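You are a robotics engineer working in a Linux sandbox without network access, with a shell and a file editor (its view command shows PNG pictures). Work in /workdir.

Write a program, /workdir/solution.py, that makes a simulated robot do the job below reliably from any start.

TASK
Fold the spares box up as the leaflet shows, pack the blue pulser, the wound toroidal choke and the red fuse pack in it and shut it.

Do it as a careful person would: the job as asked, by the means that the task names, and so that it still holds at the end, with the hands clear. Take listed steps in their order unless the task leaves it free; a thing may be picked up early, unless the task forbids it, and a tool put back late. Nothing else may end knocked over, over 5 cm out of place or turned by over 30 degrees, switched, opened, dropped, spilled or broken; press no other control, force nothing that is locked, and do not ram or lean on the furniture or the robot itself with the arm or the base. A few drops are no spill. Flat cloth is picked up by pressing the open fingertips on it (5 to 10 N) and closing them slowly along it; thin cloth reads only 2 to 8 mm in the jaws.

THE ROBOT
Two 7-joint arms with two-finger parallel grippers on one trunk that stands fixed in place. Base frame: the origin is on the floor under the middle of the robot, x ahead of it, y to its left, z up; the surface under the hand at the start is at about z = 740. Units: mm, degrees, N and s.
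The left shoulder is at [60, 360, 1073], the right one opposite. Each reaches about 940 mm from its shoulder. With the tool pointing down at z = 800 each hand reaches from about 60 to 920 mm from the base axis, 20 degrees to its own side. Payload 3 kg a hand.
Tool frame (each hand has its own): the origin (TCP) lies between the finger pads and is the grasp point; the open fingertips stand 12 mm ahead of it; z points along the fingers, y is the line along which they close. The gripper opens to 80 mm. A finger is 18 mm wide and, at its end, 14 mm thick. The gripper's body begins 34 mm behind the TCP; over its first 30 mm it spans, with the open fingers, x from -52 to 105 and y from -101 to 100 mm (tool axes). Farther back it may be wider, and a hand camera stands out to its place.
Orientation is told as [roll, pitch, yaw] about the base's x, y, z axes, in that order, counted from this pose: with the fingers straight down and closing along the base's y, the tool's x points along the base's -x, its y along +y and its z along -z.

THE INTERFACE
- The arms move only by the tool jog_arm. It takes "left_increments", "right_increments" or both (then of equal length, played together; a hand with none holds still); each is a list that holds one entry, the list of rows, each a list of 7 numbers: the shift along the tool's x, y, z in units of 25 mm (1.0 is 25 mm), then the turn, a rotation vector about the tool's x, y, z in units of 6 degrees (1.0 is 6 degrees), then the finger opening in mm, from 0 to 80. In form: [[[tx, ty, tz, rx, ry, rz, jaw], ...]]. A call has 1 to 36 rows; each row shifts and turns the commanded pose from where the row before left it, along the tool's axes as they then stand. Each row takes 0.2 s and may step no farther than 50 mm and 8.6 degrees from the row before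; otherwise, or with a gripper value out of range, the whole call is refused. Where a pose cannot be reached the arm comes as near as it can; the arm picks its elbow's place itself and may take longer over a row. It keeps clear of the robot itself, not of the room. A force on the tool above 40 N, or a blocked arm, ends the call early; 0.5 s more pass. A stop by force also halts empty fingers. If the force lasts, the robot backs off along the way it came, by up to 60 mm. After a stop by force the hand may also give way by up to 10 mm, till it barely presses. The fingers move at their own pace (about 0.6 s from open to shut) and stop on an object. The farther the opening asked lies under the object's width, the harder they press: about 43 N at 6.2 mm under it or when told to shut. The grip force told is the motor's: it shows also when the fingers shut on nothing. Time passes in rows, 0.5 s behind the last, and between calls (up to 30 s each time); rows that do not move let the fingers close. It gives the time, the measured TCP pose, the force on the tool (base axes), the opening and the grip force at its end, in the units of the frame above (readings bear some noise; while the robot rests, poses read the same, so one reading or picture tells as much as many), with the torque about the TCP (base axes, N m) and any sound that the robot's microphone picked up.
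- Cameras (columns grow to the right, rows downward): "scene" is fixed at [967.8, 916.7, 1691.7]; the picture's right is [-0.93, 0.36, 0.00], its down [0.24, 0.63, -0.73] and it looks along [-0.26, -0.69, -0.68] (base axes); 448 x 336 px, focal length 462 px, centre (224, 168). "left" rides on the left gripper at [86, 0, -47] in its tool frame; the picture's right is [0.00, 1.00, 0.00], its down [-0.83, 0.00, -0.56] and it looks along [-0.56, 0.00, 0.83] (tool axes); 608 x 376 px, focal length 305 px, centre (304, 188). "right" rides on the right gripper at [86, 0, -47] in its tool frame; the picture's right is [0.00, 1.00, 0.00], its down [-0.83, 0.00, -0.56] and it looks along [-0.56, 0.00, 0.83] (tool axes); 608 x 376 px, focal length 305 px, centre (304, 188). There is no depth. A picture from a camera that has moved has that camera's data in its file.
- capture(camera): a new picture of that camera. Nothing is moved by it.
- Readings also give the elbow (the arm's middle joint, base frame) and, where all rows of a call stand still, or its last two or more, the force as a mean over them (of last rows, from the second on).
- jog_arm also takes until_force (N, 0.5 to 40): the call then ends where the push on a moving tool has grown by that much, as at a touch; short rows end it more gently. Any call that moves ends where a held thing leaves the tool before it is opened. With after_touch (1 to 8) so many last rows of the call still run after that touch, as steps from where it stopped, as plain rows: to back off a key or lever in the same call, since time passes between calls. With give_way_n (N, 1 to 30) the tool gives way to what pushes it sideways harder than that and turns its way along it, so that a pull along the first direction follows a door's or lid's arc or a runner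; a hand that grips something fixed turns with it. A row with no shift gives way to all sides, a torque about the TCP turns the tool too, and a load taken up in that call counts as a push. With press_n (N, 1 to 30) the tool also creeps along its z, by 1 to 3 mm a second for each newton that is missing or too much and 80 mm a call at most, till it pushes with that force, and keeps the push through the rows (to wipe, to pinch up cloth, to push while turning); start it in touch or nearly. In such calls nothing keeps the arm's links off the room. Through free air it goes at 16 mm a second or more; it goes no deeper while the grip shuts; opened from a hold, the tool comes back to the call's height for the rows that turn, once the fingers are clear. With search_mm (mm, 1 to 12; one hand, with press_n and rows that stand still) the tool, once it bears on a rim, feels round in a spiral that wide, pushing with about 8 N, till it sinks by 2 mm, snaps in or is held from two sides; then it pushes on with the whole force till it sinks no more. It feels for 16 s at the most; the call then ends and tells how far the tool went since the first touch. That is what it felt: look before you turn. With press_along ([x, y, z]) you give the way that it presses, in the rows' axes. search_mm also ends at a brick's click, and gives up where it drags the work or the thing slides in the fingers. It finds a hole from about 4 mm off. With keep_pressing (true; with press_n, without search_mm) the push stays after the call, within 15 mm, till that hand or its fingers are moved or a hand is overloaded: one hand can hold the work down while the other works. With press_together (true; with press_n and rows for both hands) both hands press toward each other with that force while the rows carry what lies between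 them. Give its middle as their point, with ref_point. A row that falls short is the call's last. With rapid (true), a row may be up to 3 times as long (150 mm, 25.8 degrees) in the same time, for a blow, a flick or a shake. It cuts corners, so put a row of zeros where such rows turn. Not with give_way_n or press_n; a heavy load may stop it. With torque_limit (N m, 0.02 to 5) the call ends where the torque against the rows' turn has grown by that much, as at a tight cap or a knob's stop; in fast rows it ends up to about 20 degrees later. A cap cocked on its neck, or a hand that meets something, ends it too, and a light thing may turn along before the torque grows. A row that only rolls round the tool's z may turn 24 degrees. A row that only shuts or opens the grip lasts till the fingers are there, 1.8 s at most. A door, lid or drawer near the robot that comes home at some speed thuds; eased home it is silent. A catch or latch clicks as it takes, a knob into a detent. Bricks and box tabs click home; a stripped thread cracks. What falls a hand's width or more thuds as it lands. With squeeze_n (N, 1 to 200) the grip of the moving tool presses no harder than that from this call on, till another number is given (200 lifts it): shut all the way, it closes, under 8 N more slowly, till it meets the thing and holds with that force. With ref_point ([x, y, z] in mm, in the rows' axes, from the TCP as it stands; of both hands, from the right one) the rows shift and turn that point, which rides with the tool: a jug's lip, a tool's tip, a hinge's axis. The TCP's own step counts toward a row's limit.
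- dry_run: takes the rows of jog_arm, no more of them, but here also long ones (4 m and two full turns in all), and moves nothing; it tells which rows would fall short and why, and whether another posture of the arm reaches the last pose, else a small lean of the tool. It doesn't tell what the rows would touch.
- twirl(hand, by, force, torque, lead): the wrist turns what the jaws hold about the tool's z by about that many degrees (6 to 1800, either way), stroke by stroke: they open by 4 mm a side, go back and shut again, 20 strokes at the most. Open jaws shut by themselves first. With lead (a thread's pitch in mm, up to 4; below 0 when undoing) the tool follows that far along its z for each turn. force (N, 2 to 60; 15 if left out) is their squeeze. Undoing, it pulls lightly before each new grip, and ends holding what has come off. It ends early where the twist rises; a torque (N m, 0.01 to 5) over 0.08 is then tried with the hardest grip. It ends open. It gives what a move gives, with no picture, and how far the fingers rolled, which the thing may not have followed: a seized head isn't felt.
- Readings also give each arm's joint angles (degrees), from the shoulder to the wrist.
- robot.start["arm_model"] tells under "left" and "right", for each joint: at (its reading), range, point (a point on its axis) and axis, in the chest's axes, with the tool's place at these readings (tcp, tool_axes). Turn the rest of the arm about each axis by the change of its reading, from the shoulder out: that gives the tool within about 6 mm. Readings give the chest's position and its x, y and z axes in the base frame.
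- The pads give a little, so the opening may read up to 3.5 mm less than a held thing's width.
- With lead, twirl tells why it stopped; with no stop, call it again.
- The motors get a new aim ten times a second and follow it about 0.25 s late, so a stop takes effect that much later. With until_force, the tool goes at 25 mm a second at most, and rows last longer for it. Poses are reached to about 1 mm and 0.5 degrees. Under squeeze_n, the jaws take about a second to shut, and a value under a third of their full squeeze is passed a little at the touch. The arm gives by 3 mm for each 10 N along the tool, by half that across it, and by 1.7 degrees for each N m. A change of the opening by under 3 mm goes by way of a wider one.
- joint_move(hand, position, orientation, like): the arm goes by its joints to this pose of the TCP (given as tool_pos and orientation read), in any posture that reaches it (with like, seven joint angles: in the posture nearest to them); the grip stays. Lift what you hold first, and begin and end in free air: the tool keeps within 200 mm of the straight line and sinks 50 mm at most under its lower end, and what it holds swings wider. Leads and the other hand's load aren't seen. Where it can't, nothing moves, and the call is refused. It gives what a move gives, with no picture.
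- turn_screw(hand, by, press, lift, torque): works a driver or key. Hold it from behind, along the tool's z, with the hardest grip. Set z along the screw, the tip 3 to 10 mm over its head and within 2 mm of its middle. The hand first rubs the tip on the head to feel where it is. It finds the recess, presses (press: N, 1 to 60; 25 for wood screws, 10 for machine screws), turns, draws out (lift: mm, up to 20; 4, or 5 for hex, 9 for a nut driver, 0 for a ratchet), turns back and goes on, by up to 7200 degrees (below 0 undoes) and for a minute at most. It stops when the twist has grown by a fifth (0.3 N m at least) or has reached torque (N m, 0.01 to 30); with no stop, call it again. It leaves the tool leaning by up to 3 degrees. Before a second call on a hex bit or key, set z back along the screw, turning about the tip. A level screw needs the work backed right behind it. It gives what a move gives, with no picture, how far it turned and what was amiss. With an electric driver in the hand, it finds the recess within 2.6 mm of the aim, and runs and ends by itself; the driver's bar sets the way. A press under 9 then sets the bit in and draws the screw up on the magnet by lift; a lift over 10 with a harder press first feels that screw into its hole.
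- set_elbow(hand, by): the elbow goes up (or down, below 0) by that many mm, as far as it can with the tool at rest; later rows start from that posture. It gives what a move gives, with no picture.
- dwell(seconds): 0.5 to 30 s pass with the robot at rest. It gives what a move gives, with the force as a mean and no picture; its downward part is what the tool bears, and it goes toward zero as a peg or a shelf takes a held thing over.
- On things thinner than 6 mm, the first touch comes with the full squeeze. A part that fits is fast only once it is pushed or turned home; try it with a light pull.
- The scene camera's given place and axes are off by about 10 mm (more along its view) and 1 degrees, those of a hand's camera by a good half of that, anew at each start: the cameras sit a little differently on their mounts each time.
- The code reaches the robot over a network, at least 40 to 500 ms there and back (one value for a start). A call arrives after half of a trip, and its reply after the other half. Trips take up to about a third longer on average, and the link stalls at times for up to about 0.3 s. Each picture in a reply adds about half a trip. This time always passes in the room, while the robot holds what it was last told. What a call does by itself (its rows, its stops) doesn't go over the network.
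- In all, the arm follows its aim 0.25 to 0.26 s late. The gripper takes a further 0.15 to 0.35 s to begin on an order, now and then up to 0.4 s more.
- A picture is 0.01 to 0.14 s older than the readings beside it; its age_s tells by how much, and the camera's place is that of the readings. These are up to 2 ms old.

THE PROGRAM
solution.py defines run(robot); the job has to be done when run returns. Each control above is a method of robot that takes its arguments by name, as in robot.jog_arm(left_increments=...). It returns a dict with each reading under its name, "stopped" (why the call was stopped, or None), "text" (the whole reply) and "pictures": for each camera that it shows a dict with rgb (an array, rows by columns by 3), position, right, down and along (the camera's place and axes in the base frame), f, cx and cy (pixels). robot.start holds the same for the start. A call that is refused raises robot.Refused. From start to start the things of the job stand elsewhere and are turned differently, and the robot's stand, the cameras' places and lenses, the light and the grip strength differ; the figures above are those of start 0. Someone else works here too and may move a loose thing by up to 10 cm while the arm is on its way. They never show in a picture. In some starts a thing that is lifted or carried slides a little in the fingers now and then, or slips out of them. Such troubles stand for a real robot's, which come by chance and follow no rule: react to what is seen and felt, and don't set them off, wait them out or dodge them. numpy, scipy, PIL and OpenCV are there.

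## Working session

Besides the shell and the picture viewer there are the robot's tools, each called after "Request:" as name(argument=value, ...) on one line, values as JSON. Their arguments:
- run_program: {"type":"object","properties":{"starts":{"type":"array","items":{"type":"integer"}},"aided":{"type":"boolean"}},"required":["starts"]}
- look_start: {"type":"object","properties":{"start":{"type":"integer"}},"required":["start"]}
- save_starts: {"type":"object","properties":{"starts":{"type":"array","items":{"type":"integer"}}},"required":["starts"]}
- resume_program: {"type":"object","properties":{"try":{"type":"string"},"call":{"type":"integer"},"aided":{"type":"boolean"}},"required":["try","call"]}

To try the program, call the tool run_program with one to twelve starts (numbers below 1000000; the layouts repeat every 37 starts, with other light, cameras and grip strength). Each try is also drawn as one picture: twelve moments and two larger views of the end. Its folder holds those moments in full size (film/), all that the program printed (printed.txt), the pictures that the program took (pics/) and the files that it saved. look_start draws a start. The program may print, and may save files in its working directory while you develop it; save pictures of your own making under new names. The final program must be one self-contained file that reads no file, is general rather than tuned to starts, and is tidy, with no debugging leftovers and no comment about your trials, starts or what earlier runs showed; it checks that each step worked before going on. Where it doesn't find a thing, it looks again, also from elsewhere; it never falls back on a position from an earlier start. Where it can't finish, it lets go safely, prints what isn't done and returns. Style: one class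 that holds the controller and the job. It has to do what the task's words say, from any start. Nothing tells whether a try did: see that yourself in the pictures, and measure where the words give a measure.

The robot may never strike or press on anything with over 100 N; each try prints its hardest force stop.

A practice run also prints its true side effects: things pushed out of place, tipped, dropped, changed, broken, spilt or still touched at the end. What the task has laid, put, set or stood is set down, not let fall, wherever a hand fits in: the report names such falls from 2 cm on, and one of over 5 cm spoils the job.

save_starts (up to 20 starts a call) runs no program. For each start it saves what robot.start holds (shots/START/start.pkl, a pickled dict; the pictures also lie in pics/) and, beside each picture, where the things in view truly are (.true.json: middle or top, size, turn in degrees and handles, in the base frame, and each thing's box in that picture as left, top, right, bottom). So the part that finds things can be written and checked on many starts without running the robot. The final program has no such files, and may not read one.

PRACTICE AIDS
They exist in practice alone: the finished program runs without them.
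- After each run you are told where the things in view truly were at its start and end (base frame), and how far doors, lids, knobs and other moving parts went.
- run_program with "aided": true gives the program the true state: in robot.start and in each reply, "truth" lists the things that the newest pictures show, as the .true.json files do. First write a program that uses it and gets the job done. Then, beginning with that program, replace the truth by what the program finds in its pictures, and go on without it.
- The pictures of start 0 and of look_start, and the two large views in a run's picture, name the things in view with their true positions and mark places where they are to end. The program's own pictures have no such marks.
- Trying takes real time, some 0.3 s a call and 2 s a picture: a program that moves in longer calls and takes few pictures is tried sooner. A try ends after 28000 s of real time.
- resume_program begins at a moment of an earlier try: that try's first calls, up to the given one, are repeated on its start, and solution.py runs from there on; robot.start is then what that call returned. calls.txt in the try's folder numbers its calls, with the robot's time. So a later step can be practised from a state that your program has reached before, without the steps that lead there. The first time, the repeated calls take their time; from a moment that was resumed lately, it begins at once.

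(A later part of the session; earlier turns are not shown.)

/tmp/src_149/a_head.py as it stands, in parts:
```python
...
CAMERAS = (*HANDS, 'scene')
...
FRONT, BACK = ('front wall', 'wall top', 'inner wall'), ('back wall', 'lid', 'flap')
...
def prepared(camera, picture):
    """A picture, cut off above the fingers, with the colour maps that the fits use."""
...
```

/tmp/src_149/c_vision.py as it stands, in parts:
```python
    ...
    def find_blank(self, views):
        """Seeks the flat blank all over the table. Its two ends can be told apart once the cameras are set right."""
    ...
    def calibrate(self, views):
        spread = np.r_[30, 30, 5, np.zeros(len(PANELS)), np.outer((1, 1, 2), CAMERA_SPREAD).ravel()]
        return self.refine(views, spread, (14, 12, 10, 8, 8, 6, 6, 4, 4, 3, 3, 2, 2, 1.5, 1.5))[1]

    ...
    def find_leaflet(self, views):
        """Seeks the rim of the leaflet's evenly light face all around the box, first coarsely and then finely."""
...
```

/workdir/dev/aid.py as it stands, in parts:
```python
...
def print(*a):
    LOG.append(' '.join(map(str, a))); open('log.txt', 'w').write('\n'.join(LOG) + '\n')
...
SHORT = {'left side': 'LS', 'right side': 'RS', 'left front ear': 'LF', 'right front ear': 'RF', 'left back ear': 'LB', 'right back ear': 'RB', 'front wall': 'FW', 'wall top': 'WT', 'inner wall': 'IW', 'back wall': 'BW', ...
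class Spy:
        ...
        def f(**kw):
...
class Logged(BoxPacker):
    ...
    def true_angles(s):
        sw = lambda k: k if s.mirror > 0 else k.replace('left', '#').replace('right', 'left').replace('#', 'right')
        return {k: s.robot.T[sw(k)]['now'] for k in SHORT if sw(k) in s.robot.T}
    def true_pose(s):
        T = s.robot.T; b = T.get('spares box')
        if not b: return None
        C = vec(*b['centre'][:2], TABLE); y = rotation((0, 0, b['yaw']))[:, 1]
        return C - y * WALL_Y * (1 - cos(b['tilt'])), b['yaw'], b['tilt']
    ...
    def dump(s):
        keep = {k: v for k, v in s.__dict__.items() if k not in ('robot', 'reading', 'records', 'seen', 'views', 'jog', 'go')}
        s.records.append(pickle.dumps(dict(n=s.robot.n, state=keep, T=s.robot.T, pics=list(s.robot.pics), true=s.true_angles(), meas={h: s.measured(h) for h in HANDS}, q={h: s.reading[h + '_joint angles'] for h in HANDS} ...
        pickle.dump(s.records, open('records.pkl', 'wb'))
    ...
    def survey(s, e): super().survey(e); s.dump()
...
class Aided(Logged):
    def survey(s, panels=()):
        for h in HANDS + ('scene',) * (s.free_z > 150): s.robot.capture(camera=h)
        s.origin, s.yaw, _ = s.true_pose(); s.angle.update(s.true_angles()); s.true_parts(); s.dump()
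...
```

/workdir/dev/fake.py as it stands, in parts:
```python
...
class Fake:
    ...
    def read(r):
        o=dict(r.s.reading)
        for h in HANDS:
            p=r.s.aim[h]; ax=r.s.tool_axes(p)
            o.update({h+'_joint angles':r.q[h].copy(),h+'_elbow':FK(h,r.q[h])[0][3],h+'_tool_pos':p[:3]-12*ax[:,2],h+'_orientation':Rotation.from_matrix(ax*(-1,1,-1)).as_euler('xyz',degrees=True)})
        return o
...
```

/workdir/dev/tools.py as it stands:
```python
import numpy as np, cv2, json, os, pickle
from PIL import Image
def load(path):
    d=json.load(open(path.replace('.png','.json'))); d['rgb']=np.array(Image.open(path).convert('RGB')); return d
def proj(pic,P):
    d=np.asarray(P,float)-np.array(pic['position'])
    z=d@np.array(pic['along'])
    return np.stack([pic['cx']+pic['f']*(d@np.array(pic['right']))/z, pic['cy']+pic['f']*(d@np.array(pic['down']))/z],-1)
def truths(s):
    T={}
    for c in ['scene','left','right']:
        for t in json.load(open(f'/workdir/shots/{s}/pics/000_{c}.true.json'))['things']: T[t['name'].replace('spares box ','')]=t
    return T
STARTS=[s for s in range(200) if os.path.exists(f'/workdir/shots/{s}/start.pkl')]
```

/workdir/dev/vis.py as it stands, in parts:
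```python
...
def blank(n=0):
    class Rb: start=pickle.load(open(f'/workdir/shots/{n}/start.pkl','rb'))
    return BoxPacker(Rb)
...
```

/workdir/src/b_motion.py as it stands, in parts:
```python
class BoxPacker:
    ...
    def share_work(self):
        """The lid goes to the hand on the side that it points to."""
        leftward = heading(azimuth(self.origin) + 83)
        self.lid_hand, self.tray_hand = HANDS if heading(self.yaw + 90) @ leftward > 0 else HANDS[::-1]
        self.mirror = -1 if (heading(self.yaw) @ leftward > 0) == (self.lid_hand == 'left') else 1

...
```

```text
truly, at the start (base frame, mm): spares box middle [608.0, 199.0, 741.0], turned -48.0 degrees; blue pulser middle [750.0, 54.0, 750.0], turned -2.0 degrees; spares box inside top [610.0, 200.0, 743.0], turned -48.0 degrees; wound toroidal choke middle [654.0, -24.0, 750.0], turned 31.0 degrees; red fuse pack middle [758.0, -168.0, 750.0], turned -35.0 degrees; spares box left side middle [538.0, 278.0, 741.0], turned to 0.0 degrees (shut 90.0, open 0.0); spares box left back ear middle [615.0, 346.0, 741.0], turned to 0.0 degrees (shut 90.0, open 0.0); spares box left front ear middle [460.0, 208.0, 741.0], turned to -0.0 degrees (shut 90.0, open 0.0); spares box front wall middle [531.0, 131.0, 741.0], turned to -0.0 degrees (shut 90.0, open 0.0); spares box back wall middle [686.0, 268.0, 741.0], turned to -0.0 degrees (shut 90.0, open 0.0); spares box wall top middle [511.0, 112.0, 741.0], turned to -0.0 degrees (shut 90.0, open 0.0); spares box inner wall middle [490.0, 95.0, 741.0], turned to 0.0 degrees (shut 90.0, open 0.0); spares box left lid wing middle [698.0, 406.0, 741.0], turned to 0.0 degrees (shut 90.0, open 0.0); spares box right front ear middle [600.0, 51.0, 741.0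], turned to -0.0 degrees (shut 90.0, open 0.0); spares box right side middle [679.0, 120.0, 741.0], turned to 0.0 degrees (shut 90.0, open 0.0); spares box lid middle [759.0, 333.0, 741.0], turned to 0.0 degrees (shut 90.0, open 0.0)
truly, at the end (base frame, mm): spares box wall top middle [415.0, 0.0, 790.0], turned to 84.2 degrees (shut 90.0, open 0.0); spares box lid middle [475.0, 57.0, 792.0], turned to 90.7 degrees (shut 90.0, open 0.0); spares box lid flap middle [421.0, 5.0, 775.0], turned to 88.6 degrees (shut 90.0, open 0.0); spares box inner wall middle [418.0, 2.0, 767.0], turned to 94.9 degrees (shut 90.0, open 0.0); spares box front wall middle [413.0, -3.0, 766.0], turned to 89.4 degrees (shut 90.0, open 0.0); spares box right lid wing middle [524.0, 1.0, 774.0], turned to 98.8 degrees (shut 90.0, open 0.0); spares box back wall middle [528.0, 108.0, 766.0], turned to 87.2 degrees (shut 90.0, open 0.0); spares box right side middle [527.0, -6.0, 766.0], turned to 89.6 degrees (shut 90.0, open 0.0); spares box left lid wing middle [421.0, 108.0, 774.0], turned to 98.9 degrees (shut 90.0, open 0.0); spares box left side middle [413.0, 111.0, 766.0], turned to 89.2 degrees (shut 90.0, open 0.0)
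truly, parts that move: spares box left side turns from 90 (shut) to 0 (open) degrees: 0 at the start, 0 to 149.3 on the way, 89.2 at the end; spares box left back ear turns from 90 (shut) to 0 (open) degrees: 0 at the start, -37.9 to 97.9 on the way, 89.4 at the end; spares box left front ear turns from 90 (shut) to 0 (open) degrees: -0 at the start, -38 to 90.9 on the way, 89.6 at the end; spares box front wall turns from 90 (shut) to 0 (open) degrees: -0 at the start, -0.1 to 90.7 on the way, 89.4 at the end; spares box back wall turns from 90 (shut) to 0 (open) degrees: -0 at the start, -1.3 to 90.5 on the way, 87.2 at the end; spares box wall top turns from 90 (shut) to 0 (open) degrees: -0 at the start, -0 to 87.6 on the way, 84.2 at the end; spares box inner wall turns from 90 (shut) to 0 (open) degrees: 0 at the start, 0 to 135.8 on the way, 94.9 at the end; spares box left lid wing turns from 90 (shut) to 0 (open) degrees: 0 at the start, 0 to 172 on the way, 98.9 at the end

start 463: the program ran to its end; ended at 646 s after 302 calls; force stops 0; side effects: none; picture: runs/149_start463/film.png
truly, at the start (base frame, mm): spares box middle [517.0, -79.0, 741.0], turned -102.0 degrees; blue pulser middle [907.0, -283.0, 750.0], turned -36.0 degrees; spares box inside top [518.0, -80.0, 743.0], turned -102.0 degrees; wound toroidal choke middle [746.0, -296.0, 750.0], turned -26.0 degrees; red fuse pack middle [328.0, -269.0, 750.0], turned 66.0 degrees; leaflet middle [541.0, -489.0, 873.0], turned -173.0 degrees; spares box left front ear middle [437.0, 46.0, 741.0], turned to -0.0 degrees (shut 90.0, open 0.0); spares box wall top middle [389.0, -51.0, 741.0], turned to -0.0 degrees (shut 90.0, open 0.0); spares box inner wall middle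 [363.0, -46.0, 741.0], turned to 0.0 degrees (shut 90.0, open 0.0); spares box front wall middle [416.0, -57.0, 741.0], turned to -0.0 degrees (shut 90.0, open 0.0); spares box left side middle [539.0, 24.0, 741.0], turned to -0.0 degrees (shut 90.0, open 0.0); spares box right front ear middle [392.0, -160.0, 741.0], turned to -0.0 degrees (shut 90.0, open 0.0); spares box right side middle [494.0, -182.0, 741.0], turned to 0.0 degrees (shut 90.0, open 0.0); spares box right back ear middle [595.0, -204.0, 741.0], turned to 0.0 degrees (shut 90.0, open 0.0); spares box left back ear middle [639.0, 2.0, 741.0], turned to 0.0 degrees (shut 90.0, open 0.0); spares box back wall middle [618.0, -101.0, 741.0], turned to -0.0 degrees (shut 90.0, open 0.0)
truly, at the end (base frame, mm): spares box wall top middle [273.0, -42.0, 790.0], turned to 82.0 degrees (shut 90.0, open 0.0); spares box lid middle [355.0, -54.0, 789.0], turned to 92.0 degrees (shut 90.0, open 0.0); spares box lid flap middle [281.0, -43.0, 769.0], turned to 87.8 degrees (shut 90.0, open 0.0); spares box inner wall middle [277.0, -43.0, 767.0], turned to 97.0 degrees (shut 90.0, open 0.0); spares box front wall middle [270.0, -41.0, 766.0], turned to 89.5 degrees (shut 90.0, open 0.0); spares box right lid wing middle [341.0, -127.0, 771.0], turned to 98.2 degrees (shut 90.0, open 0.0); spares box right side middle [337.0, -134.0, 766.0], turned to 90.3 degrees (shut 90.0, open 0.0); spares box left lid wing middle [363.0, 20.0, 771.0], turned to 98.4 degrees (shut 90.0, open 0.0); spares box back wall middle [428.0, -65.0, 766.0], turned to 88.2 degrees (shut 90.0, open 0.0); spares box left side middle [361.0, 28.0, 766.0], turned to 89.2 degrees (shut 90.0, open 0.0); leaflet middle [541.0, -489.0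, 873.0], turned -173.0 degrees
truly, parts that move: spares box left front ear turns from 90 (shut) to 0 (open) degrees: -0 at the start, -52.3 to 91.8 on the way, 89.6 at the end; spares box wall top turns from 90 (shut) to 0 (open) degrees: -0 at the start, -0 to 88.2 on the way, 82 at the end; spares box inner wall turns from 90 (shut) to 0 (open) degrees: 0 at the start, 0 to 136.6 on the way, 97 at the end; spares box front wall turns from 90 (shut) to 0 (open) degrees: -0 at the start, -0.1 to 90.6 on the way, 89.5 at the end; spares box left side turns from 90 (shut) to 0 (open) degrees: -0 at the start, -0 to 153.1 on the way, 89.2 at the end; spares box right front ear turns from 90 (shut) to 0 (open) degrees: -0 at the start, -63.5 to 92.7 on the way, 89.6 at the end; spares box right side turns from 90 (shut) to 0 (open) degrees: 0 at the start, 0 to 156.3 on the way, 90.3 at the end; spares box right back ear turns from 90 (shut) to 0 (open) degrees: 0 at the start, -63.5 to 94.8 on the way, 89.5 at the end

start 464: the program ran to its end; ended at 639 s after 302 calls; force stops 4, the hardest at 40 N; side effects: none; picture: runs/149_start464/film.png
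truly, at the start (base frame, mm): spares box middle [504.0, -36.0, 741.0], turned -112.0 degrees; blue pulser middle [821.0, -183.0, 750.0], turned 78.0 degrees; spares box inside top [506.0, -36.0, 743.0], turned -112.0 degrees; wound toroidal choke middle [586.0, -227.0, 750.0], turned -120.0 degrees; red fuse pack middle [439.0, -223.0, 750.0], turned -123.0 degrees; leaflet middle [607.0, -408.0, 873.0], turned 174.0 degrees; spares box left side middle [545.0, 62.0, 741.0], turned to 0.0 degrees (shut 90.0, open 0.0); spares box left front ear middle [448.0, 102.0, 741.0], turned to -0.0 degrees (shut 90.0, open 0.0); spares box left back ear middle [640.0, 23.0, 741.0], turned to 0.0 degrees (shut 90.0, open 0.0); spares box front wall middle [409.0, 4.0, 741.0], turned to -0.0 degrees (shut 90.0, open 0.0); spares box wall top middle [384.0, 14.0, 741.0], turned to -0.0 degrees (shut 90.0, open 0.0); spares box back wall middle [600.0, -75.0, 741.0], turned to -0.0 degrees (shut 90.0, open 0.0); spares box inner wall middle [359.0, 24.0, 741.0], turned to 0.0 degrees (shut 90.0, open 0.0); spares box right side middle [464.0, -134.0, 741.0], turned to 0.0 degrees (shut 90.0, open 0.0); spares box left lid wing middle [730.0, -25.0, 741.0], turned to 0.0 degrees (shut 90.0, open 0.0); spares box right front ear middle [367.0, -93.0, 741.0], turned to -0.0 degrees (shut 90.0, open 0.0)
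truly, at the end (base frame, mm): spares box wall top middle [407.0, 21.0, 790.0], turned to 83.3 degrees (shut 90.0, open 0.0); spares box lid middle [480.0, -15.0, 789.0], turned to 91.4 degrees (shut 90.0, open 0.0); spares box lid flap middle [414.0, 18.0, 769.0], turned to 88.6 degrees (shut 90.0, open 0.0); spares box inner wall middle [410.0, 19.0, 767.0], turned to 95.8 degrees (shut 90.0, open 0.0); spares box front wall middle [404.0, 22.0, 766.0], turned to 89.4 degrees (shut 90.0, open 0.0); spares box back wall middle [546.0, -47.0, 766.0], turned to 88.9 degrees (shut 90.0, open 0.0); spares box left lid wing middle [510.0, 53.0, 771.0], turned to 98.5 degrees (shut 90.0, open 0.0); spares box left side middle [511.0, 61.0, 766.0], turned to 90.3 degrees (shut 90.0, open 0.0); spares box right lid wing middle [445.0, -80.0, 771.0], turned to 98.7 degrees (shut 90.0, open 0.0); spares box right side middle [439.0, -86.0, 766.0], turned to 89.2 degrees (shut 90.0, open 0.0); leaflet middle [607.0, -408.0, 873.0], turned 174.0 degrees
truly, parts that move: spares box left side turns from 90 (shut) to 0 (open) degrees: 0 at the start, 0 to 155.9 on the way, 90.3 at the end; spares box left front ear turns from 90 (shut) to 0 (open) degrees: -0 at the start, -62.1 to 91.5 on the way, 89.6 at the end; spares box left back ear turns from 90 (shut) to 0 (open) degrees: 0 at the start, -62 to 94.4 on the way, 89.5 at the end; spares box front wall turns from 90 (shut) to 0 (open) degrees: -0 at the start, -0.3 to 90.7 on the way, 89.4 at the end; spares box wall top turns from 90 (shut) to 0 (open) degrees: -0 at the start, -0 to 88 on the way, 83.3 at the end; spares box back wall turns from 90 (shut) to 0 (open) degrees: -0 at the start, -0.6 to 90.5 on the way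, 88.9 at the end; spares box inner wall turns from 90 (shut) to 0 (open) degrees: 0 at the start, 0 to 133.8 on the way, 95.8 at the end; spares box right side turns from 90 (shut) to 0 (open) degrees: 0 at the start, 0 to 151.7 on the way, 89.2 at the end

start 465: the program ran to its end; ended at 680 s after 330 calls; force stops 1, the hardest at 40 N; side effects: none; picture: runs/149_start465/film.png
truly, at the start (base frame, mm): spares box middle [513.0, 12.0, 741.0], turned -72.0 degrees; blue pulser middle [695.0, -188.0, 750.0], turned -53.0 degrees; spares box inside top [515.0, 13.0, 743.0], turned -72.0 degrees; wound toroidal choke middle [572.0, -170.0, 750.0], turned -125.0 degrees; red fuse pack middle [488.0, -209.0, 750.0], turned 124.0 degrees; spares box left lid wing middle [678.0, 167.0, 741.0], turned to 0.0 degrees (shut 90.0, open 0.0); leaflet middle [537.0, -390.0, 873.0], turned -171.0 degrees; spares box left back ear middle [578.0, 144.0, 741.0], turned to 0.0 degrees (shut 90.0, open 0.0); spares box lid middle [704.0, 75.0, 741.0], turned to -0.0 degrees (shut 90.0, open 0.0); spares box back wall middle [611.0, 44.0, 741.0], turned to -0.0 degrees (shut 90.0, open 0.0); spares box lid flap middle [793.0, 104.0, 741.0], turned to 0.0 degrees (shut 90.0, open 0.0); spares box left side middle [480.0, 113.0, 741.0], turned to 0.0 degrees (shut 90.0, open 0.0); spares box right lid wing middle [737.0, -15.0, 741.0], turned to 0.0 degrees (shut 90.0, open 0.0); spares box right back ear middle [644.0, -56.0, 741.0], turned to 0.0 degrees (shut 90.0, open 0.0); spares box left front ear middle [381.0, 80.0, 741.0], turned to -0.0 degrees (shut 90.0, open 0.0); spares box right side middle [546.0, -88.0, 741.0], turned to -0.0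 degrees (shut 90.0, open 0.0)
truly, at the end (base frame, mm): spares box wall top middle [403.0, -39.0, 790.0], turned to 83.3 degrees (shut 90.0, open 0.0); spares box lid middle [482.0, -12.0, 790.0], turned to 92.5 degrees (shut 90.0, open 0.0); spares box lid flap middle [411.0, -36.0, 770.0], turned to 87.1 degrees (shut 90.0, open 0.0); spares box inner wall middle [407.0, -38.0, 767.0], turned to 95.8 degrees (shut 90.0, open 0.0); spares box front wall middle [400.0, -40.0, 766.0], turned to 89.4 degrees (shut 90.0, open 0.0); spares box back wall middle [551.0, 13.0, 766.0], turned to 87.4 degrees (shut 90.0, open 0.0); spares box right lid wing middle [503.0, -83.0, 771.0], turned to 98.7 degrees (shut 90.0, open 0.0); spares box right side middle [502.0, -91.0, 766.0], turned to 89.9 degrees (shut 90.0, open 0.0); spares box left lid wing middle [454.0, 57.0, 771.0], turned to 98.8 degrees (shut 90.0, open 0.0); spares box left side middle [448.0, 63.0, 766.0], turned to 89.4 degrees (shut 90.0, open 0.0); leaflet middle [537.0, -390.0, 873.0], turned -171.0 degrees
truly, parts that move: spares box left lid wing turns from 90 (shut) to 0 (open) degrees: 0 at the start, -0.1 to 172 on the way, 98.8 at the end; spares box left back ear turns from 90 (shut) to 0 (open) degrees: 0 at the start, -51.8 to 96.1 on the way, 89.4 at the end; spares box lid turns from 90 (shut) to 0 (open) degrees: -0 at the start, -0.5 to 92.5 on the way, 92.5 at the end; spares box back wall turns from 90 (shut) to 0 (open) degrees: -0 at the start, -0.6 to 90.5 on the way, 87.4 at the end; spares box lid flap turns from 90 (shut) to 0 (open) degrees: 0 at the start, 0 to 122.7 on the way, 87.1 at the end; spares box left side turns from 90 (shut) to 0 (open) degrees: 0 at the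 start, 0 to 152.9 on the way, 89.4 at the end; spares box right lid wing turns from 90 (shut) to 0 (open) degrees: 0 at the start, 0 to 172 on the way, 98.7 at the end; spares box right back ear turns from 90 (shut) to 0 (open) degrees: 0 at the start, -57.9 to 97.6 on the way, 89.4 at the end

start 466: the program ran to its end; ended at 689 s after 298 calls; force stops 2, the hardest at 40 N; side effects: none; picture: runs/149_start466/film.png
truly, at the start (base frame, mm): spares box middle [417.0, 5.0, 741.0], turned -65.0 degrees; blue pulser middle [834.0, -250.0, 750.0], turned 176.0 degrees; spares box inside top [418.0, 6.0, 743.0], turned -65.0 degrees; wound toroidal choke middle [573.0, -161.0, 750.0], turned 178.0 degrees; red fuse pack middle [294.0, -193.0, 750.0], turned -1.0 degrees; leaflet middle [508.0, -371.0, 873.0], turned 179.0 degrees; spares box left side middle [372.0, 101.0, 741.0], turned to 0.0 degrees (shut 90.0, open 0.0); spares box back wall middle [510.0, 50.0, 741.0], turned to -0.0 degrees (shut 90.0, open 0.0); spares box front wall middle [324.0, -39.0, 741.0], turned to -0.0 degrees (shut 90.0, open 0.0); spares box left back ear middle [464.0, 145.0, 741.0], turned to 0.0 degrees (shut 90.0, open 0.0); spares box left front ear middle [277.0, 56.0, 741.0], turned to -0.0 degrees (shut 90.0, open 0.0); spares box right side middle [462.0, -90.0, 741.0], turned to -0.0 degrees (shut 90.0, open 0.0); spares box wall top middle [299.0, -51.0, 741.0], turned to -0.0 degrees (shut 90.0, open 0.0); spares box inner wall middle [274.0, -62.0, 741.0], turned to 0.0 degrees (shut 90.0, open 0.0); spares box right back ear middle [555.0, -46.0, 741.0], turned to 0.0 degrees (shut 90.0, open 0.0); spares box right front ear middle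 [367.0, -135.0, 741.0], turned to -0.0 degrees (shut 90.0, open 0.0)
truly, at the end (base frame, mm): spares box wall top middle [361.0, -29.0, 790.0], turned to 83.2 degrees (shut 90.0, open 0.0); spares box lid middle [434.0, 8.0, 789.0], turned to 91.5 degrees (shut 90.0, open 0.0); spares box lid flap middle [367.0, -26.0, 769.0], turned to 88.5 degrees (shut 90.0, open 0.0); spares box inner wall middle [364.0, -27.0, 767.0], turned to 95.9 degrees (shut 90.0, open 0.0); spares box front wall middle [358.0, -30.0, 766.0], turned to 89.4 degrees (shut 90.0, open 0.0); spares box right lid wing middle [464.0, -60.0, 771.0], turned to 98.7 degrees (shut 90.0, open 0.0); spares box back wall middle [500.0, 41.0, 766.0], turned to 88.9 degrees (shut 90.0, open 0.0); spares box right side middle [465.0, -68.0, 766.0], turned to 90.2 degrees (shut 90.0, open 0.0); spares box left lid wing middle [398.0, 73.0, 771.0], turned to 98.8 degrees (shut 90.0, open 0.0); spares box left side middle [392.0, 78.0, 766.0], turned to 89.2 degrees (shut 90.0, open 0.0); leaflet middle [508.0, -371.0, 873.0], turned 179.0 degrees; small toroid middle [922.0, 45.0, 757.0], turned 180.0 degrees
truly, parts that move: spares box left side turns from 90 (shut) to 0 (open) degrees: 0 at the start, 0 to 153.6 on the way, 89.2 at the end; spares box back wall turns from 90 (shut) to 0 (open) degrees: -0 at the start, -0.7 to 90.5 on the way, 88.9 at the end; spares box front wall turns from 90 (shut) to 0 (open) degrees: -0 at the start, -0.2 to 90.6 on the way, 89.4 at the end; spares box left back ear turns from 90 (shut) to 0 (open) degrees: 0 at the start, -54.2 to 93.8 on the way, 89.5 at the end; spares box left front ear turns from 90 (shut) to 0 (open) degrees: -0 at the start, -54.2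 to 92 on the way, 89.6 at the end; spares box right side turns from 90 (shut) to 0 (open) degrees: -0 at the start, -0 to 154.9 on the way, 90.2 at the end; spares box wall top turns from 90 (shut) to 0 (open) degrees: -0 at the start, -0 to 89.4 on the way, 83.2 at the end; spares box inner wall turns from 90 (shut) to 0 (open) degrees: 0 at the start, 0 to 136 on the way, 95.9 at the end

start 467: the program ran to its end; ended at 642 s after 298 calls; force stops 0; side effects: none; picture: runs/149_start467/film.png
truly, at the start (base frame, mm): spares box middle [525.0, 0.0, 741.0], turned -70.0 degrees; blue pulser middle [599.0, -208.0, 750.0], turned 85.0 degrees; spares box inside top [526.0, 1.0, 743.0], turned -70.0 degrees; wound toroidal choke middle [836.0, -74.0, 750.0], turned 24.0 degrees; red fuse pack middle [513.0, -249.0, 750.0], turned 12.0 degrees; spares box right front ear middle [462.0, -135.0, 741.0], turned to -0.0 degrees (shut 90.0, open 0.0); spares box left back ear middle [586.0, 134.0, 741.0], turned to 0.0 degrees (shut 90.0, open 0.0); spares box inner wall middle [376.0, -53.0, 741.0], turned to 0.0 degrees (shut 90.0, open 0.0); leaflet middle [670.0, -408.0, 873.0], turned 178.0 degrees; spares box left lid wing middle [685.0, 159.0, 741.0], turned to 0.0 degrees (shut 90.0, open 0.0); spares box wall top middle [402.0, -44.0, 741.0], turned to -0.0 degrees (shut 90.0, open 0.0); spares box left side middle [489.0, 100.0, 741.0], turned to 0.0 degrees (shut 90.0, open 0.0); spares box right side middle [560.0, -99.0, 741.0], turned to -0.0 degrees (shut 90.0, open 0.0); spares box front wall middle [427.0, -35.0, 741.0], turned to -0.0 degrees (shut 90.0, open 0.0); spares box back wall middle [622.0, 35.0, 741.0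], turned to -0.0 degrees (shut 90.0, open 0.0); spares box lid middle [714.0, 68.0, 741.0], turned to -0.0 degrees (shut 90.0, open 0.0)
truly, at the end (base frame, mm): spares box wall top middle [425.0, -58.0, 790.0], turned to 82.9 degrees (shut 90.0, open 0.0); spares box lid middle [499.0, -25.0, 788.0], turned to 91.7 degrees (shut 90.0, open 0.0); spares box lid flap middle [432.0, -55.0, 767.0], turned to 88.4 degrees (shut 90.0, open 0.0); spares box inner wall middle [428.0, -56.0, 767.0], turned to 96.2 degrees (shut 90.0, open 0.0); spares box front wall middle [422.0, -59.0, 766.0], turned to 89.4 degrees (shut 90.0, open 0.0); spares box back wall middle [567.0, 5.0, 766.0], turned to 89.5 degrees (shut 90.0, open 0.0); spares box right lid wing middle [527.0, -94.0, 770.0], turned to 98.7 degrees (shut 90.0, open 0.0); spares box right side middle [528.0, -102.0, 766.0], turned to 89.3 degrees (shut 90.0, open 0.0); spares box left lid wing middle [466.0, 42.0, 770.0], turned to 98.1 degrees (shut 90.0, open 0.0); spares box left side middle [461.0, 48.0, 766.0], turned to 89.3 degrees (shut 90.0, open 0.0); leaflet middle [670.0, -408.0, 873.0], turned 178.0 degrees
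truly, parts that move: spares box right front ear turns from 90 (shut) to 0 (open) degrees: -0 at the start, -55.6 to 91.2 on the way, 89.6 at the end; spares box left back ear turns from 90 (shut) to 0 (open) degrees: 0 at the start, -47.5 to 99 on the way, 89.5 at the end; spares box inner wall turns from 90 (shut) to 0 (open) degrees: 0 at the start, 0 to 136.9 on the way, 96.2 at the end; spares box left lid wing turns from 90 (shut) to 0 (open) degrees: 0 at the start, -0.1 to 171 on the way, 98.1 at the end; spares box wall top turns from 90 (shut) to 0 (open) degrees: -0 at the start, -0 to 88.4 on the way, 82.9 at the end; spares box left side turns from 90 (shut) to 0 (open) degrees: 0 at the start, 0 to 151.7 on the way, 89.3 at the end; spares box right side turns from 90 (shut) to 0 (open) degrees: -0 at the start, -0 to 154.1 on the way, 89.3 at the end; spares box front wall turns from 90 (shut) to 0 (open) degrees: -0 at the start, -0.1 to 90.7 on the way, 89.4 at the end
packing the blue pulser: the grasp missed
```

```bash
cd /workdir && ls runs/149_start461/pics | grep png | tail -n 28 | tr '\n' ' '; tail -n 75 runs/149_start461/calls.txt | tr '\n' ';'; cat dev/aid.py | head -120
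```

```text
266_right.png 268_left.png 269_right.png 270_scene.png 274_right.png 283_left.png 284_right.png 285_scene.png 288_right.png 306_right.png 309_left.png 310_right.png 311_scene.png 337_left.png 338_right.png 339_scene.png 351_left.png 352_right.png 353_scene.png 354_scene.png 357_left.png 358_right.png 371_left.png 372_right.png 373_scene.png 374_scene.png 379_left.png 380_right.png 265 573.0 s capture;266 574.5 s jog_arm;267 574.6 s capture;268 574.8 s capture;269 575.0 s capture;270 578.4 s joint_move;271 586.3 s jog_arm;272 587.1 s jog_arm;273 589.2 s joint_move;274 591.7 s jog_arm;275 593.5 s jog_arm;276 598.7 s jog_arm;277 600.5 s jog_arm;278 602.4 s jog_arm;279 604.6 s jog_arm;280 606.6 s jog_arm;281 607.8 s jog_arm;282 610.0 s jog_arm;283 612.0 s jog_arm;284 613.1 s jog_arm;285 615.3 s jog_arm;286 617.3 s jog_arm;287 618.3 s jog_arm;288 619.7 s jog_arm;289 620.9 s jog_arm;290 627.3 s jog_arm;291 628.5 s jog_arm;292 629.7 s jog_arm;293 631.7 s jog_arm;294 631.8 s capture;295 631.9 s capture;296 632.1 s capture;297 638.0 s jog_arm;298 639.8 s jog_arm;299 641.6 s jog_arm;300 646.9 s jog_arm;301 648.7 s jog_arm;302 650.1 s jog_arm;303 652.1 s jog_arm;304 653.8 s jog_arm;305 655.6 s jog_arm;306 657.6 s jog_arm;307 659.0 s jog_arm;308 659.1 s capture;309 659.2 s capture;310 659.4 s capture;311 663.0 s capture;312 664.1 s joint_move;313 666.4 s jog_arm;314 666.5 s capture;315 666.7 s capture;316 686.6 s jog_arm;317 688.5 s jog_arm;318 690.3 s jog_arm;319 695.5 s jog_arm;320 697.4 s jog_arm;321 698.8 s jog_arm;322 700.5 s jog_arm;323 702.2 s jog_arm;324 704.9 s jog_arm;325 706.9 s jog_arm;326 709.2 s jog_arm;327 709.3 s capture;328 709.5 s capture;329 709.6 s capture;330 713.4 s capture;331 714.5 s joint_move;332 719.0 s joint_move;333 721.8 s jog_arm;334 724.1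 s joint_move;335 724.2 s capture;336 724.4 s capture;337 743.1 s jog_arm;338 744.5 s jog_arm;339 745.7 s jog_arm;
LOG = []
def print(*a):
    LOG.append(' '.join(map(str, a))); open('log.txt', 'w').write('\n'.join(LOG) + '\n')
import pickle, sys, traceback
np.set_printoptions(precision=1, suppress=True, linewidth=200)
SHORT = {'left side': 'LS', 'right side': 'RS', 'left front ear': 'LF', 'right front ear': 'RF', 'left back ear': 'LB', 'right back ear': 'RB', 'front wall': 'FW', 'wall top': 'WT', 'inner wall': 'IW', 'back wall': 'BW', 'lid': 'LID', 'left wing': 'LW', 'right wing': 'RW', 'flap': 'FL'}
class Spy:
    def __init__(s, robot): s.r = robot; s.start = robot.start; s.Refused = robot.Refused; s.n = 0; s.T = {}; s.note(robot.start); s.pics = []
    def note(s, res):
        s.T.update({t['name'].replace('spares box ', '').replace('lid ', ''): t for t in res.get('truth', [])})
    def __getattr__(s, k):
        def f(**kw):
            try: res = getattr(s.r, k)(**kw)
            except s.Refused as e: print('refused', k, kw.get('hand'), np.round(kw.get('like', 0)), e); raise
            s.n += 1; s.note(res)
            if k in ('joint_move', 'set_elbow'):
                extra = [l[:150] for l in res['text'].split('\n') if not l.startswith(('time_s', 'left', 'right', 'chest', 'stops so', 'hardest'))]
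                print(f"#{s.n} {k} {kw['hand']} {np.round(res[kw['hand'] + '_joint angles'])}", *('// ' + e for e in extra))
            if k == 'capture': s.pics.append((s.n, kw['camera']))
            return res
        return f
class Logged(BoxPacker):
    def __init__(s, robot):
        super().__init__(Spy(robot)); s.seen = {}; s.tipped = False; s.records = []
    def true_angles(s):
        sw = lambda k: k if s.mirror > 0 else k.replace('left', '#').replace('right', 'left').replace('#', 'right')
        return {k: s.robot.T[sw(k)]['now'] for k in SHORT if sw(k) in s.robot.T}
    def true_pose(s):
        T = s.robot.T; b = T.get('spares box')
        if not b: return None
        C = vec(*b['centre'][:2], TABLE); y = rotation((0, 0, b['yaw']))[:, 1]
        return C - y * WALL_Y * (1 - cos(b['tilt'])), b['yaw'], b['tilt']
    def state(s):
        now = {}; p = s.true_pose()
        if p: now['box'] = f"{(s.box_axes.T @ (p[0] - s.origin))[:2].round().astype(int)}{wrap(p[1] - s.yaw):.0f}t{p[2]:.0f}"
        now.update({SHORT[k]: f"{v:.0f}".replace('-0', '0') for k, v in s.true_angles().items()})
        for h, sg in zip(HANDS, (1, -1)):
            u = s.reading[h + '_tool_pos'] - SHOULDER[h]; n = unit(np.cross((0, 0, sg), u)); now['e' + h[0]] = str(round((s.reading[h + '_elbow'] - SHOULDER[h]) @ n / 20))
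            now['flip' + h[0]] = str(9 * int(abs(s.reading[h + '_joint angles'][2]) > 80))
        ch = {k: v for k, v in now.items() if (v != s.seen.get(k) if k == 'box' else abs(float(v) - float(s.seen.get(k, 0))) > 1)}
        s.seen.update(ch); return ' '.join(f'{k}={v}' for k, v in ch.items())
    def jog(s, tracks, **o):
        moved = [h for h in tracks if abs(np.array(tracks[h]) - s.aim[h]).max() > 1e-6] or list(tracks)
        text = super().jog(tracks, **o); L = s.reading; tracks = moved
        st = [f.name for f in traceback.extract_stack() if f.name not in ('jog', 'move', 'go', '<lambda>', '<genexpr>')]
        extra = [l[:32] if 'passed its limit' in l else l[:200] for l in text.split('\n') if not l.startswith(('time_s', 'left_', 'right_', 'chest', 'left joints', 'right joints', 'stops so', 'hardest press'))]
        t = f"#{s.robot.n} {st[-1]} t{L['time_s']:.0f}"
        for h in tracks: t += f" {'A' if h == s.lid_hand else 'B'}{s.place(h)[:3]} F{s.force(h).round().astype(int)} w{L[h + '_width']:.0f}"
        print(t, '|', s.state(), *('// ' + e for e in extra)); s.dump()
        if 'blocked' in text or 'out of reach' in text: print(*(f"{h} q{np.round(L[h + '_joint angles'])} e{np.round(L[h + '_elbow'])}" for h in HANDS))
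        return text
    def dump(s):
        keep = {k: v for k, v in s.__dict__.items() if k not in ('robot', 'reading', 'records', 'seen', 'views', 'jog', 'go')}
        s.records.append(pickle.dumps(dict(n=s.robot.n, state=keep, T=s.robot.T, pics=list(s.robot.pics), true=s.true_angles(), meas={h: s.measured(h) for h in HANDS}, q={h: s.reading[h + '_joint angles'] for h in HANDS})))
        pickle.dump(s.records, open('records.pkl', 'wb'))
    def errs(s):
        p = s.true_pose(); tr = s.true_angles()
        return f"err{vec(*(s.origin - p[0])[:2], wrap(s.yaw - p[1]))} " + ' '.join(f'{SHORT[k]}{s.angle[k]:.0f}/{v:.0f}' for k, v in tr.items() if abs(s.angle[k] - v) > (16 if 'front ear' in k and v > 88 else 8) and k not in FRONT[1:]) + (f" slope{s.front_slope():.0f}/{sum(tr.get(k, 0) for k in FRONT):.0f}" if abs(s.front_slope() - sum(tr.get(k, 0) for k in FRONT) - 4) > 13 else '')
    def fit_box(s, views, expected, *a):
        q = super().fit_box(views, expected, *a); e = s.errs(); bad = q < .7 or '/' in e or np.linalg.norm(s.origin - s.true_pose()[0]) > 3
        print(f"#{s.robot.n} fit {'// ' * bool(bad)}q{q:.2f} {e}"); s.dump(); return q
    def find_part(s, part, views, least):
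        f = super().find_part(part, views, least)
        if f or least < .8:
            t = s.robot.T[part]; c, y, z = s.parts.get(part, (vec(0, 0, 0), 0, ())); e = vec(*(c - t['centre'])[:2], wrap(4 * (y - t['yaw'])) / 4)
            print(f"#{s.robot.n} part {'// ' * bool(not f or abs(e[:2]).max() > 6 or abs(e[2]) > 12 or tuple(z) != PARTS[part])}{part.split()[-1]} {f} {e} {z if tuple(z) != PARTS[part] else ''} least{least}")
        return f
    def find_all(s):
        super().find_all(); print('yaw', round(s.yaw), s.origin, s.lid_hand, s.mirror, s.errs()); s.dump()
    def survey(s, e): super().survey(e); s.dump()
    def locate(s, *a): super().locate(*a); s.dump()
class Aided(Logged):
    def survey(s, panels=()):
        for h in HANDS + ('scene',) * (s.free_z > 150): s.robot.capture(camera=h)
        s.origin, s.yaw, _ = s.true_pose(); s.angle.update(s.true_angles()); s.true_parts(); s.dump()
    def true_parts(s):
        T = s.robot.T; s.parts = {k: (vec(*T[k]['centre'][:2], TABLE), T[k]['yaw'], PARTS[k]) for k in PARTS if k in T}; s.leaflet = None
        if 'leaflet' in T: s.leaflet = (LEAFLET - (0, 96.5, 0)) @ rotation((0, 0, T['leaflet']['yaw'])).T + (*T['leaflet']['centre'][:2], TABLE)
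    def locate(s, part, hand):
        s.robot.capture(camera=hand); s.true_parts(); s.dump()
    def find_all(s):
        s.origin, s.yaw, _ = s.true_pose(); s.first_origin = s.origin
        s.share_work()
        print('yaw', s.yaw, s.origin, s.lid_hand, s.mirror); s.dump()
        s.look_over(); s.free_z = 130.; s.true_parts(); s.dump()
    def look(s, h): s.robot.capture(camera=h)
```

View /workdir/runs/149_start461/film.png

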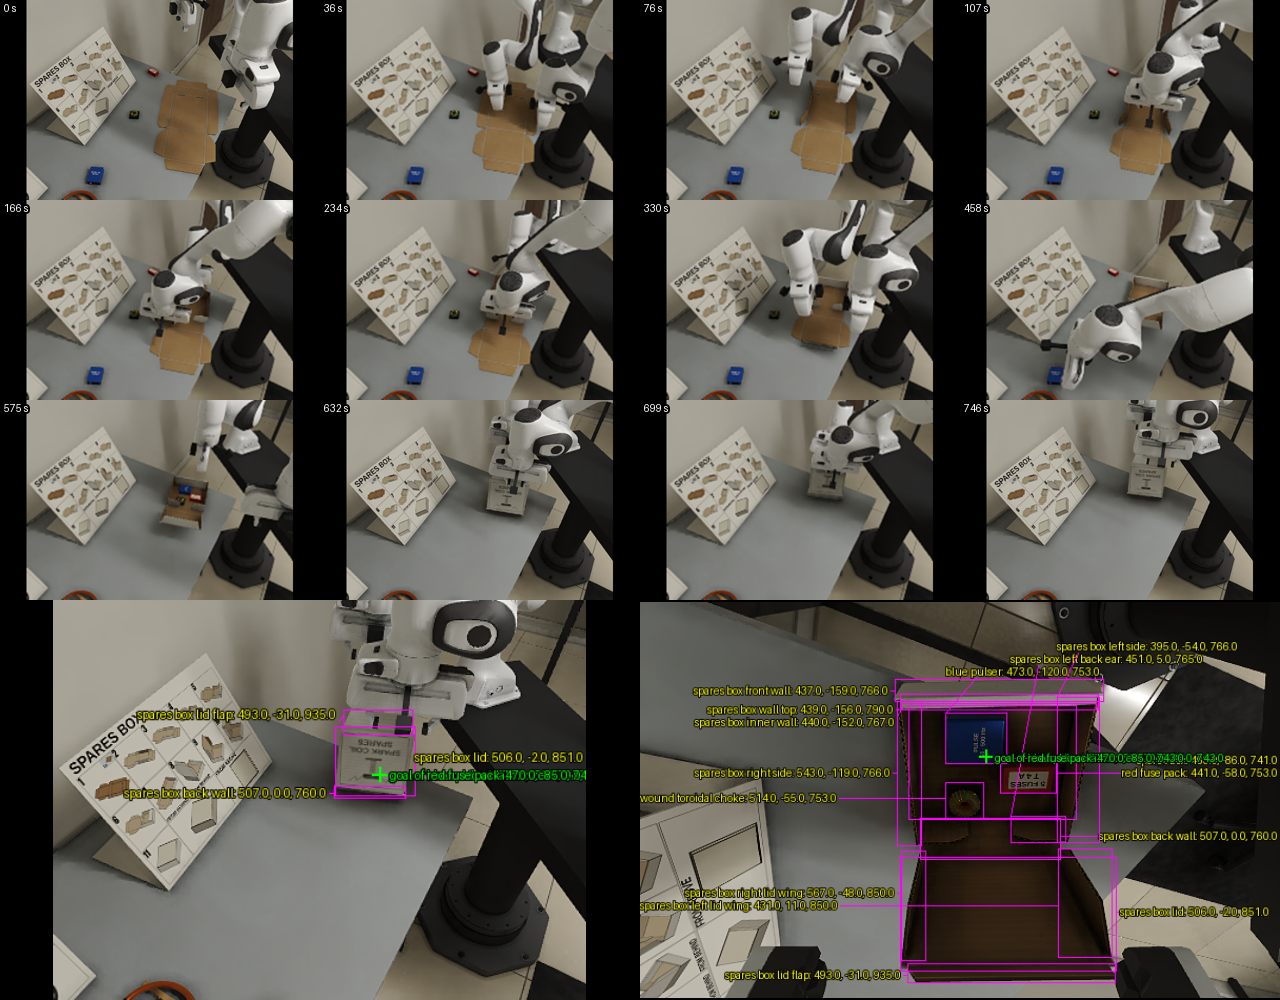

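```bash
cd /workdir && dev/V 149_start461 1 2 310 311 337 338; cat dev/vis.py | head -50; ls runs/149_start461/pics | grep png | head -9 | tr '\n' ' '
```

```text
"""Offline vision bench."""
import sys,glob,time; sys.path.insert(0,'/workdir/dev')
from tools import *
exec(''.join(open(f).read() for f in sorted(glob.glob('/workdir/src/[a-d]_*.py'))))
np.set_printoptions(precision=1,suppress=True,linewidth=200)
SHORT = {'floor':'_','left side': 'LS', 'right side': 'RS', 'left front ear': 'LF', 'right front ear': 'RF', 'left back ear': 'LB', 'right back ear': 'RB', 'front wall': 'FW', 'wall top': 'WT', 'inner wall': 'IW', 'back wall': 'BW', 'lid': 'LID', 'left wing': 'LW', 'right wing': 'RW', 'flap': 'FL'}
def moments(run):
    """[(record, {camera: picture})] for each group of captures."""
    d=glob.glob(f'/workdir/runs/{run}')[0]; R=[pickle.loads(r) for r in pickle.load(open(d+'/records.pkl','rb'))]
    fs=sorted(glob.glob(d+'/pics/*.png')); st={f.split('_')[-1][:-4]:load(f) for f in fs if '/000_' in f}; fs=[f for f in fs if '/000_' not in f]
    G=[]; last=-9
    for (n,c),f in zip(R[-1]['pics'],fs):
        if n!=last+1: G.append([n,{}])
        G[-1][0]=n; G[-1][1][c]=load(f); last=n
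    return [(R[0],st)]+[(next(r for r in R if r['n']>=n),p) for n,p in G]
def blank(n=0):
    class Rb: start=pickle.load(open(f'/workdir/shots/{n}/start.pkl','rb'))
    return BoxPacker(Rb)
def set_true(s,r):
    b=r['T']['spares box']; s.origin=vec(*b['centre'][:2],740); s.yaw=b['yaw']; s.mirror=r['state']['mirror']; s.angle=dict.fromkeys(PANELS,0.); s.angle.update(r['true'])
def draw(s,v,extra=()):
    im=v['rgb'].copy(); F=s.panel_frames(s.angle); eye=s.camera(v)[0]
    P=np.concatenate([along_outline(o,3)[0] for o in s.outlines(s.angle).values()]); P=P[s.cast(F,eye,P-eye)[0]>.99]
    for o in extra: P=np.r_[P,along_outline(o,4)[0]]
    for x,y in s.project(v,P).round().astype(int):
        if 0<=x<im.shape[1] and 0<=y<im.shape[0]: im[y,x]=(0,255,0)
    return im
def sheet(ims,cols=3,sc=1):
    W=np.zeros((376*((len(ims)+cols-1)//cols),608*cols,3),'u1')
    for i,m in enumerate(ims): W[376*(i//cols):376*(i//cols)+m.shape[0],608*(i%cols):608*(i%cols)+m.shape[1]]=m
    Image.fromarray(cv2.resize(W,None,fx=sc,fy=sc,interpolation=cv2.INTER_AREA)).save('/workdir/pics/a.png')
000_left.png 000_right.png 000_scene.png 005_left.png 006_right.png 009_left.png 010_right.png 026_left.png 027_right.png 
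```

View /workdir/pics/a.png

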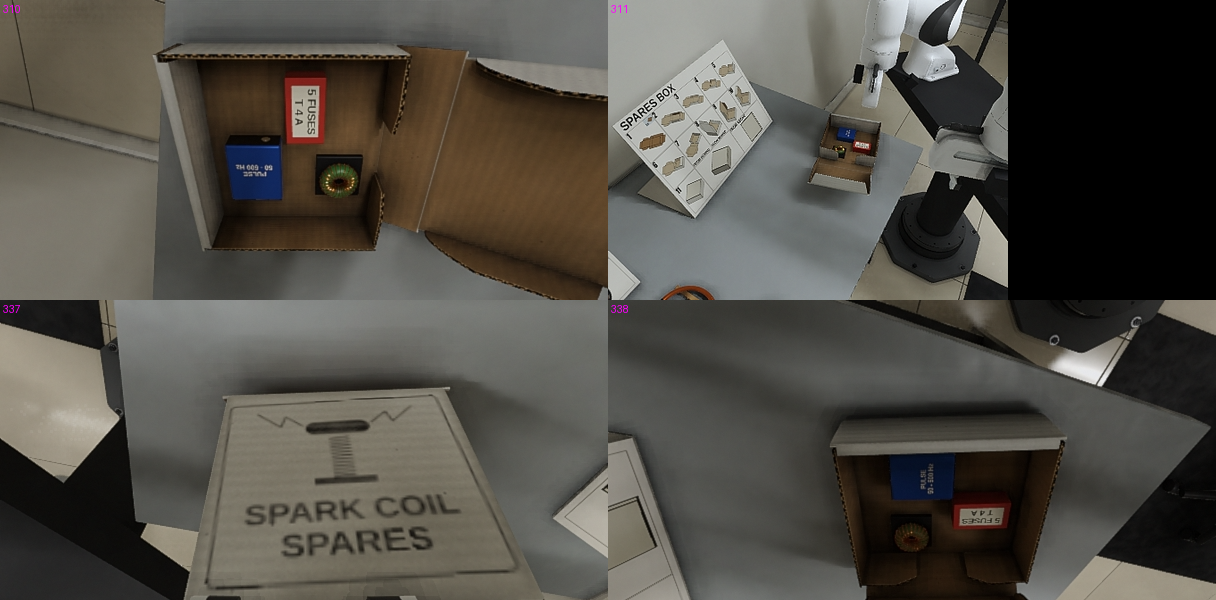

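```bash
cd /workdir && cat > dev/ST <<'E'
#!/usr/bin/env python3
"""ST run: writes records.pkl (camera fixes, roles, leaflet) for an unaided run, from its first pictures."""
exec(open('/workdir/dev/vis.py').read())
d=glob.glob(f'/workdir/runs/{sys.argv[1]}*')[0]; fs=sorted(glob.glob(d+'/pics/*.png'))[:7]
V=[prepared(f.split('_')[-1][:-4],load(f)) for f in fs]
s=blank(); s.find_blank(V[:3]); s.share_work(); print(s.calibrate(V),s.origin,s.yaw,s.mirror); s.first_origin=s.origin; s.find_leaflet(V)
keep={k:v for k,v in s.__dict__.items() if k not in('robot','reading','aim')}
pickle.dump([pickle.dumps(dict(n=0,state=keep,T={}))],open(d+'/records.pkl','wb'))
E
chmod +x dev/ST; dev/ST 149_start461
cat >> dev/aid.py <<'E'
def take_up(s, free_z=200.):
    for c in CAMERAS: s.robot.capture(camera=c)
    s.free_z = free_z; s.origin, s.yaw, _ = s.true_pose()
    s.angle.update({k: 89. for k in SHORT if 'ear' in k or 'side' in k or k in FRONT}); s.angle.update(s.true_angles()); s.survey({})
    print({SHORT[k]: round(v) for k, v in s.angle.items() if k in SHORT})
E
dev/mk 'take_up(s); s.shut_lid(); s.rise(); s.survey(dict(zip(BACK, (89, 92, 87))))' Logged 149_start461 269
```

```text
0.876082549714612 [502.8  60.6 740. ] -24.407809779111204 1
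```

Request:
resume_program(try="149_start461", call=269, aided=true)

```text
start 461: the program ran to its end; ended at 621 s after 26 calls; force stops 1, the hardest at 40 N; side effects: none; picture: runs/150_start461/film.png
truly, at the start (base frame, mm): spares box middle [503.0, 60.0, 741.0], turned -24.0 degrees; blue pulser middle [933.0, 292.0, 750.0], turned -18.0 degrees; spares box inside top [503.0, 62.0, 743.0], turned -24.0 degrees; wound toroidal choke middle [752.0, 45.0, 750.0], turned -107.0 degrees; red fuse pack middle [605.0, -214.0, 750.0], turned 125.0 degrees; spares box left lid wing middle [499.0, 286.0, 741.0], turned to 0.0 degrees (shut 90.0, open 0.0); spares box right front ear middle [556.0, -79.0, 741.0], turned to -0.0 degrees (shut 90.0, open 0.0); spares box inner wall middle [438.0, -83.0, 741.0], turned to -0.0 degrees (shut 90.0, open 0.0); spares box wall top middle [449.0, -59.0, 741.0], turned to -0.0 degrees (shut 90.0, open 0.0); spares box left back ear middle [449.0, 197.0, 741.0], turned to 0.0 degrees (shut 90.0, open 0.0); spares box front wall middle [460.0, -34.0, 741.0], turned to -0.0 degrees (shut 90.0, open 0.0); spares box lid middle [585.0, 244.0, 741.0], turned to -0.0 degrees (shut 90.0, open 0.0); spares box lid flap middle [623.0, 329.0, 741.0], turned to 0.0 degrees (shut 90.0, open 0.0); spares box back wall middle [545.0, 155.0, 741.0], turned to -0.0 degrees (shut 90.0, open 0.0); spares box right side middle [599.0, 17.0, 741.0], turned to 0.0 degrees (shut 90.0, open 0.0); spares box left side middle [406.0, 104.0, 741.0], turned to 0.0 degrees (shut 90.0, open 0.0)
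truly, at the end (base frame, mm): spares box wall top middle [448.0, -79.0, 790.0], turned to 83.1 degrees (shut 90.0, open 0.0); spares box lid middle [485.0, -6.0, 790.0], turned to 91.1 degrees (shut 90.0, open 0.0); spares box lid flap middle [451.0, -72.0, 770.0], turned to 88.8 degrees (shut 90.0, open 0.0); spares box inner wall middle [449.0, -76.0, 767.0], turned to 96.0 degrees (shut 90.0, open 0.0); spares box front wall middle [446.0, -82.0, 766.0], turned to 89.4 degrees (shut 90.0, open 0.0); spares box right lid wing middle [550.0, -43.0, 771.0], turned to 98.4 degrees (shut 90.0, open 0.0); spares box back wall middle [519.0, 59.0, 766.0], turned to 88.7 degrees (shut 90.0, open 0.0); spares box right side middle [555.0, -49.0, 766.0], turned to 89.8 degrees (shut 90.0, open 0.0); spares box left lid wing middle [418.0, 25.0, 771.0], turned to 98.3 degrees (shut 90.0, open 0.0); spares box left side middle [410.0, 26.0, 766.0], turned to 89.1 degrees (shut 90.0, open 0.0); leaflet middle [910.0, -70.0, 873.0], turned -129.0 degrees
truly, parts that move: spares box left lid wing turns from 90 (shut) to 0 (open) degrees: 0 at the start, 0 to 172 on the way, 98.3 at the end; spares box right front ear turns from 90 (shut) to 0 (open) degrees: -0 at the start, -50.4 to 91 on the way, 89.6 at the end; spares box inner wall turns from 90 (shut) to 0 (open) degrees: -0 at the start, -0 to 134.6 on the way, 96 at the end; spares box wall top turns from 90 (shut) to 0 (open) degrees: -0 at the start, -0 to 87.2 on the way, 83.1 at the end; spares box left back ear turns from 90 (shut) to 0 (open) degrees: 0 at the start, -48.2 to 98 on the way, 89.5 at the end; spares box front wall turns from 90 (shut) to 0 (open) degrees: -0 at the start, -0.2 to 90.7 on the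 way, 89.4 at the end; spares box lid turns from 90 (shut) to 0 (open) degrees: -0 at the start, -0.4 to 91.1 on the way, 91.1 at the end; spares box lid flap turns from 90 (shut) to 0 (open) degrees: 0 at the start, 0 to 121.3 on the way, 88.8 at the end
```

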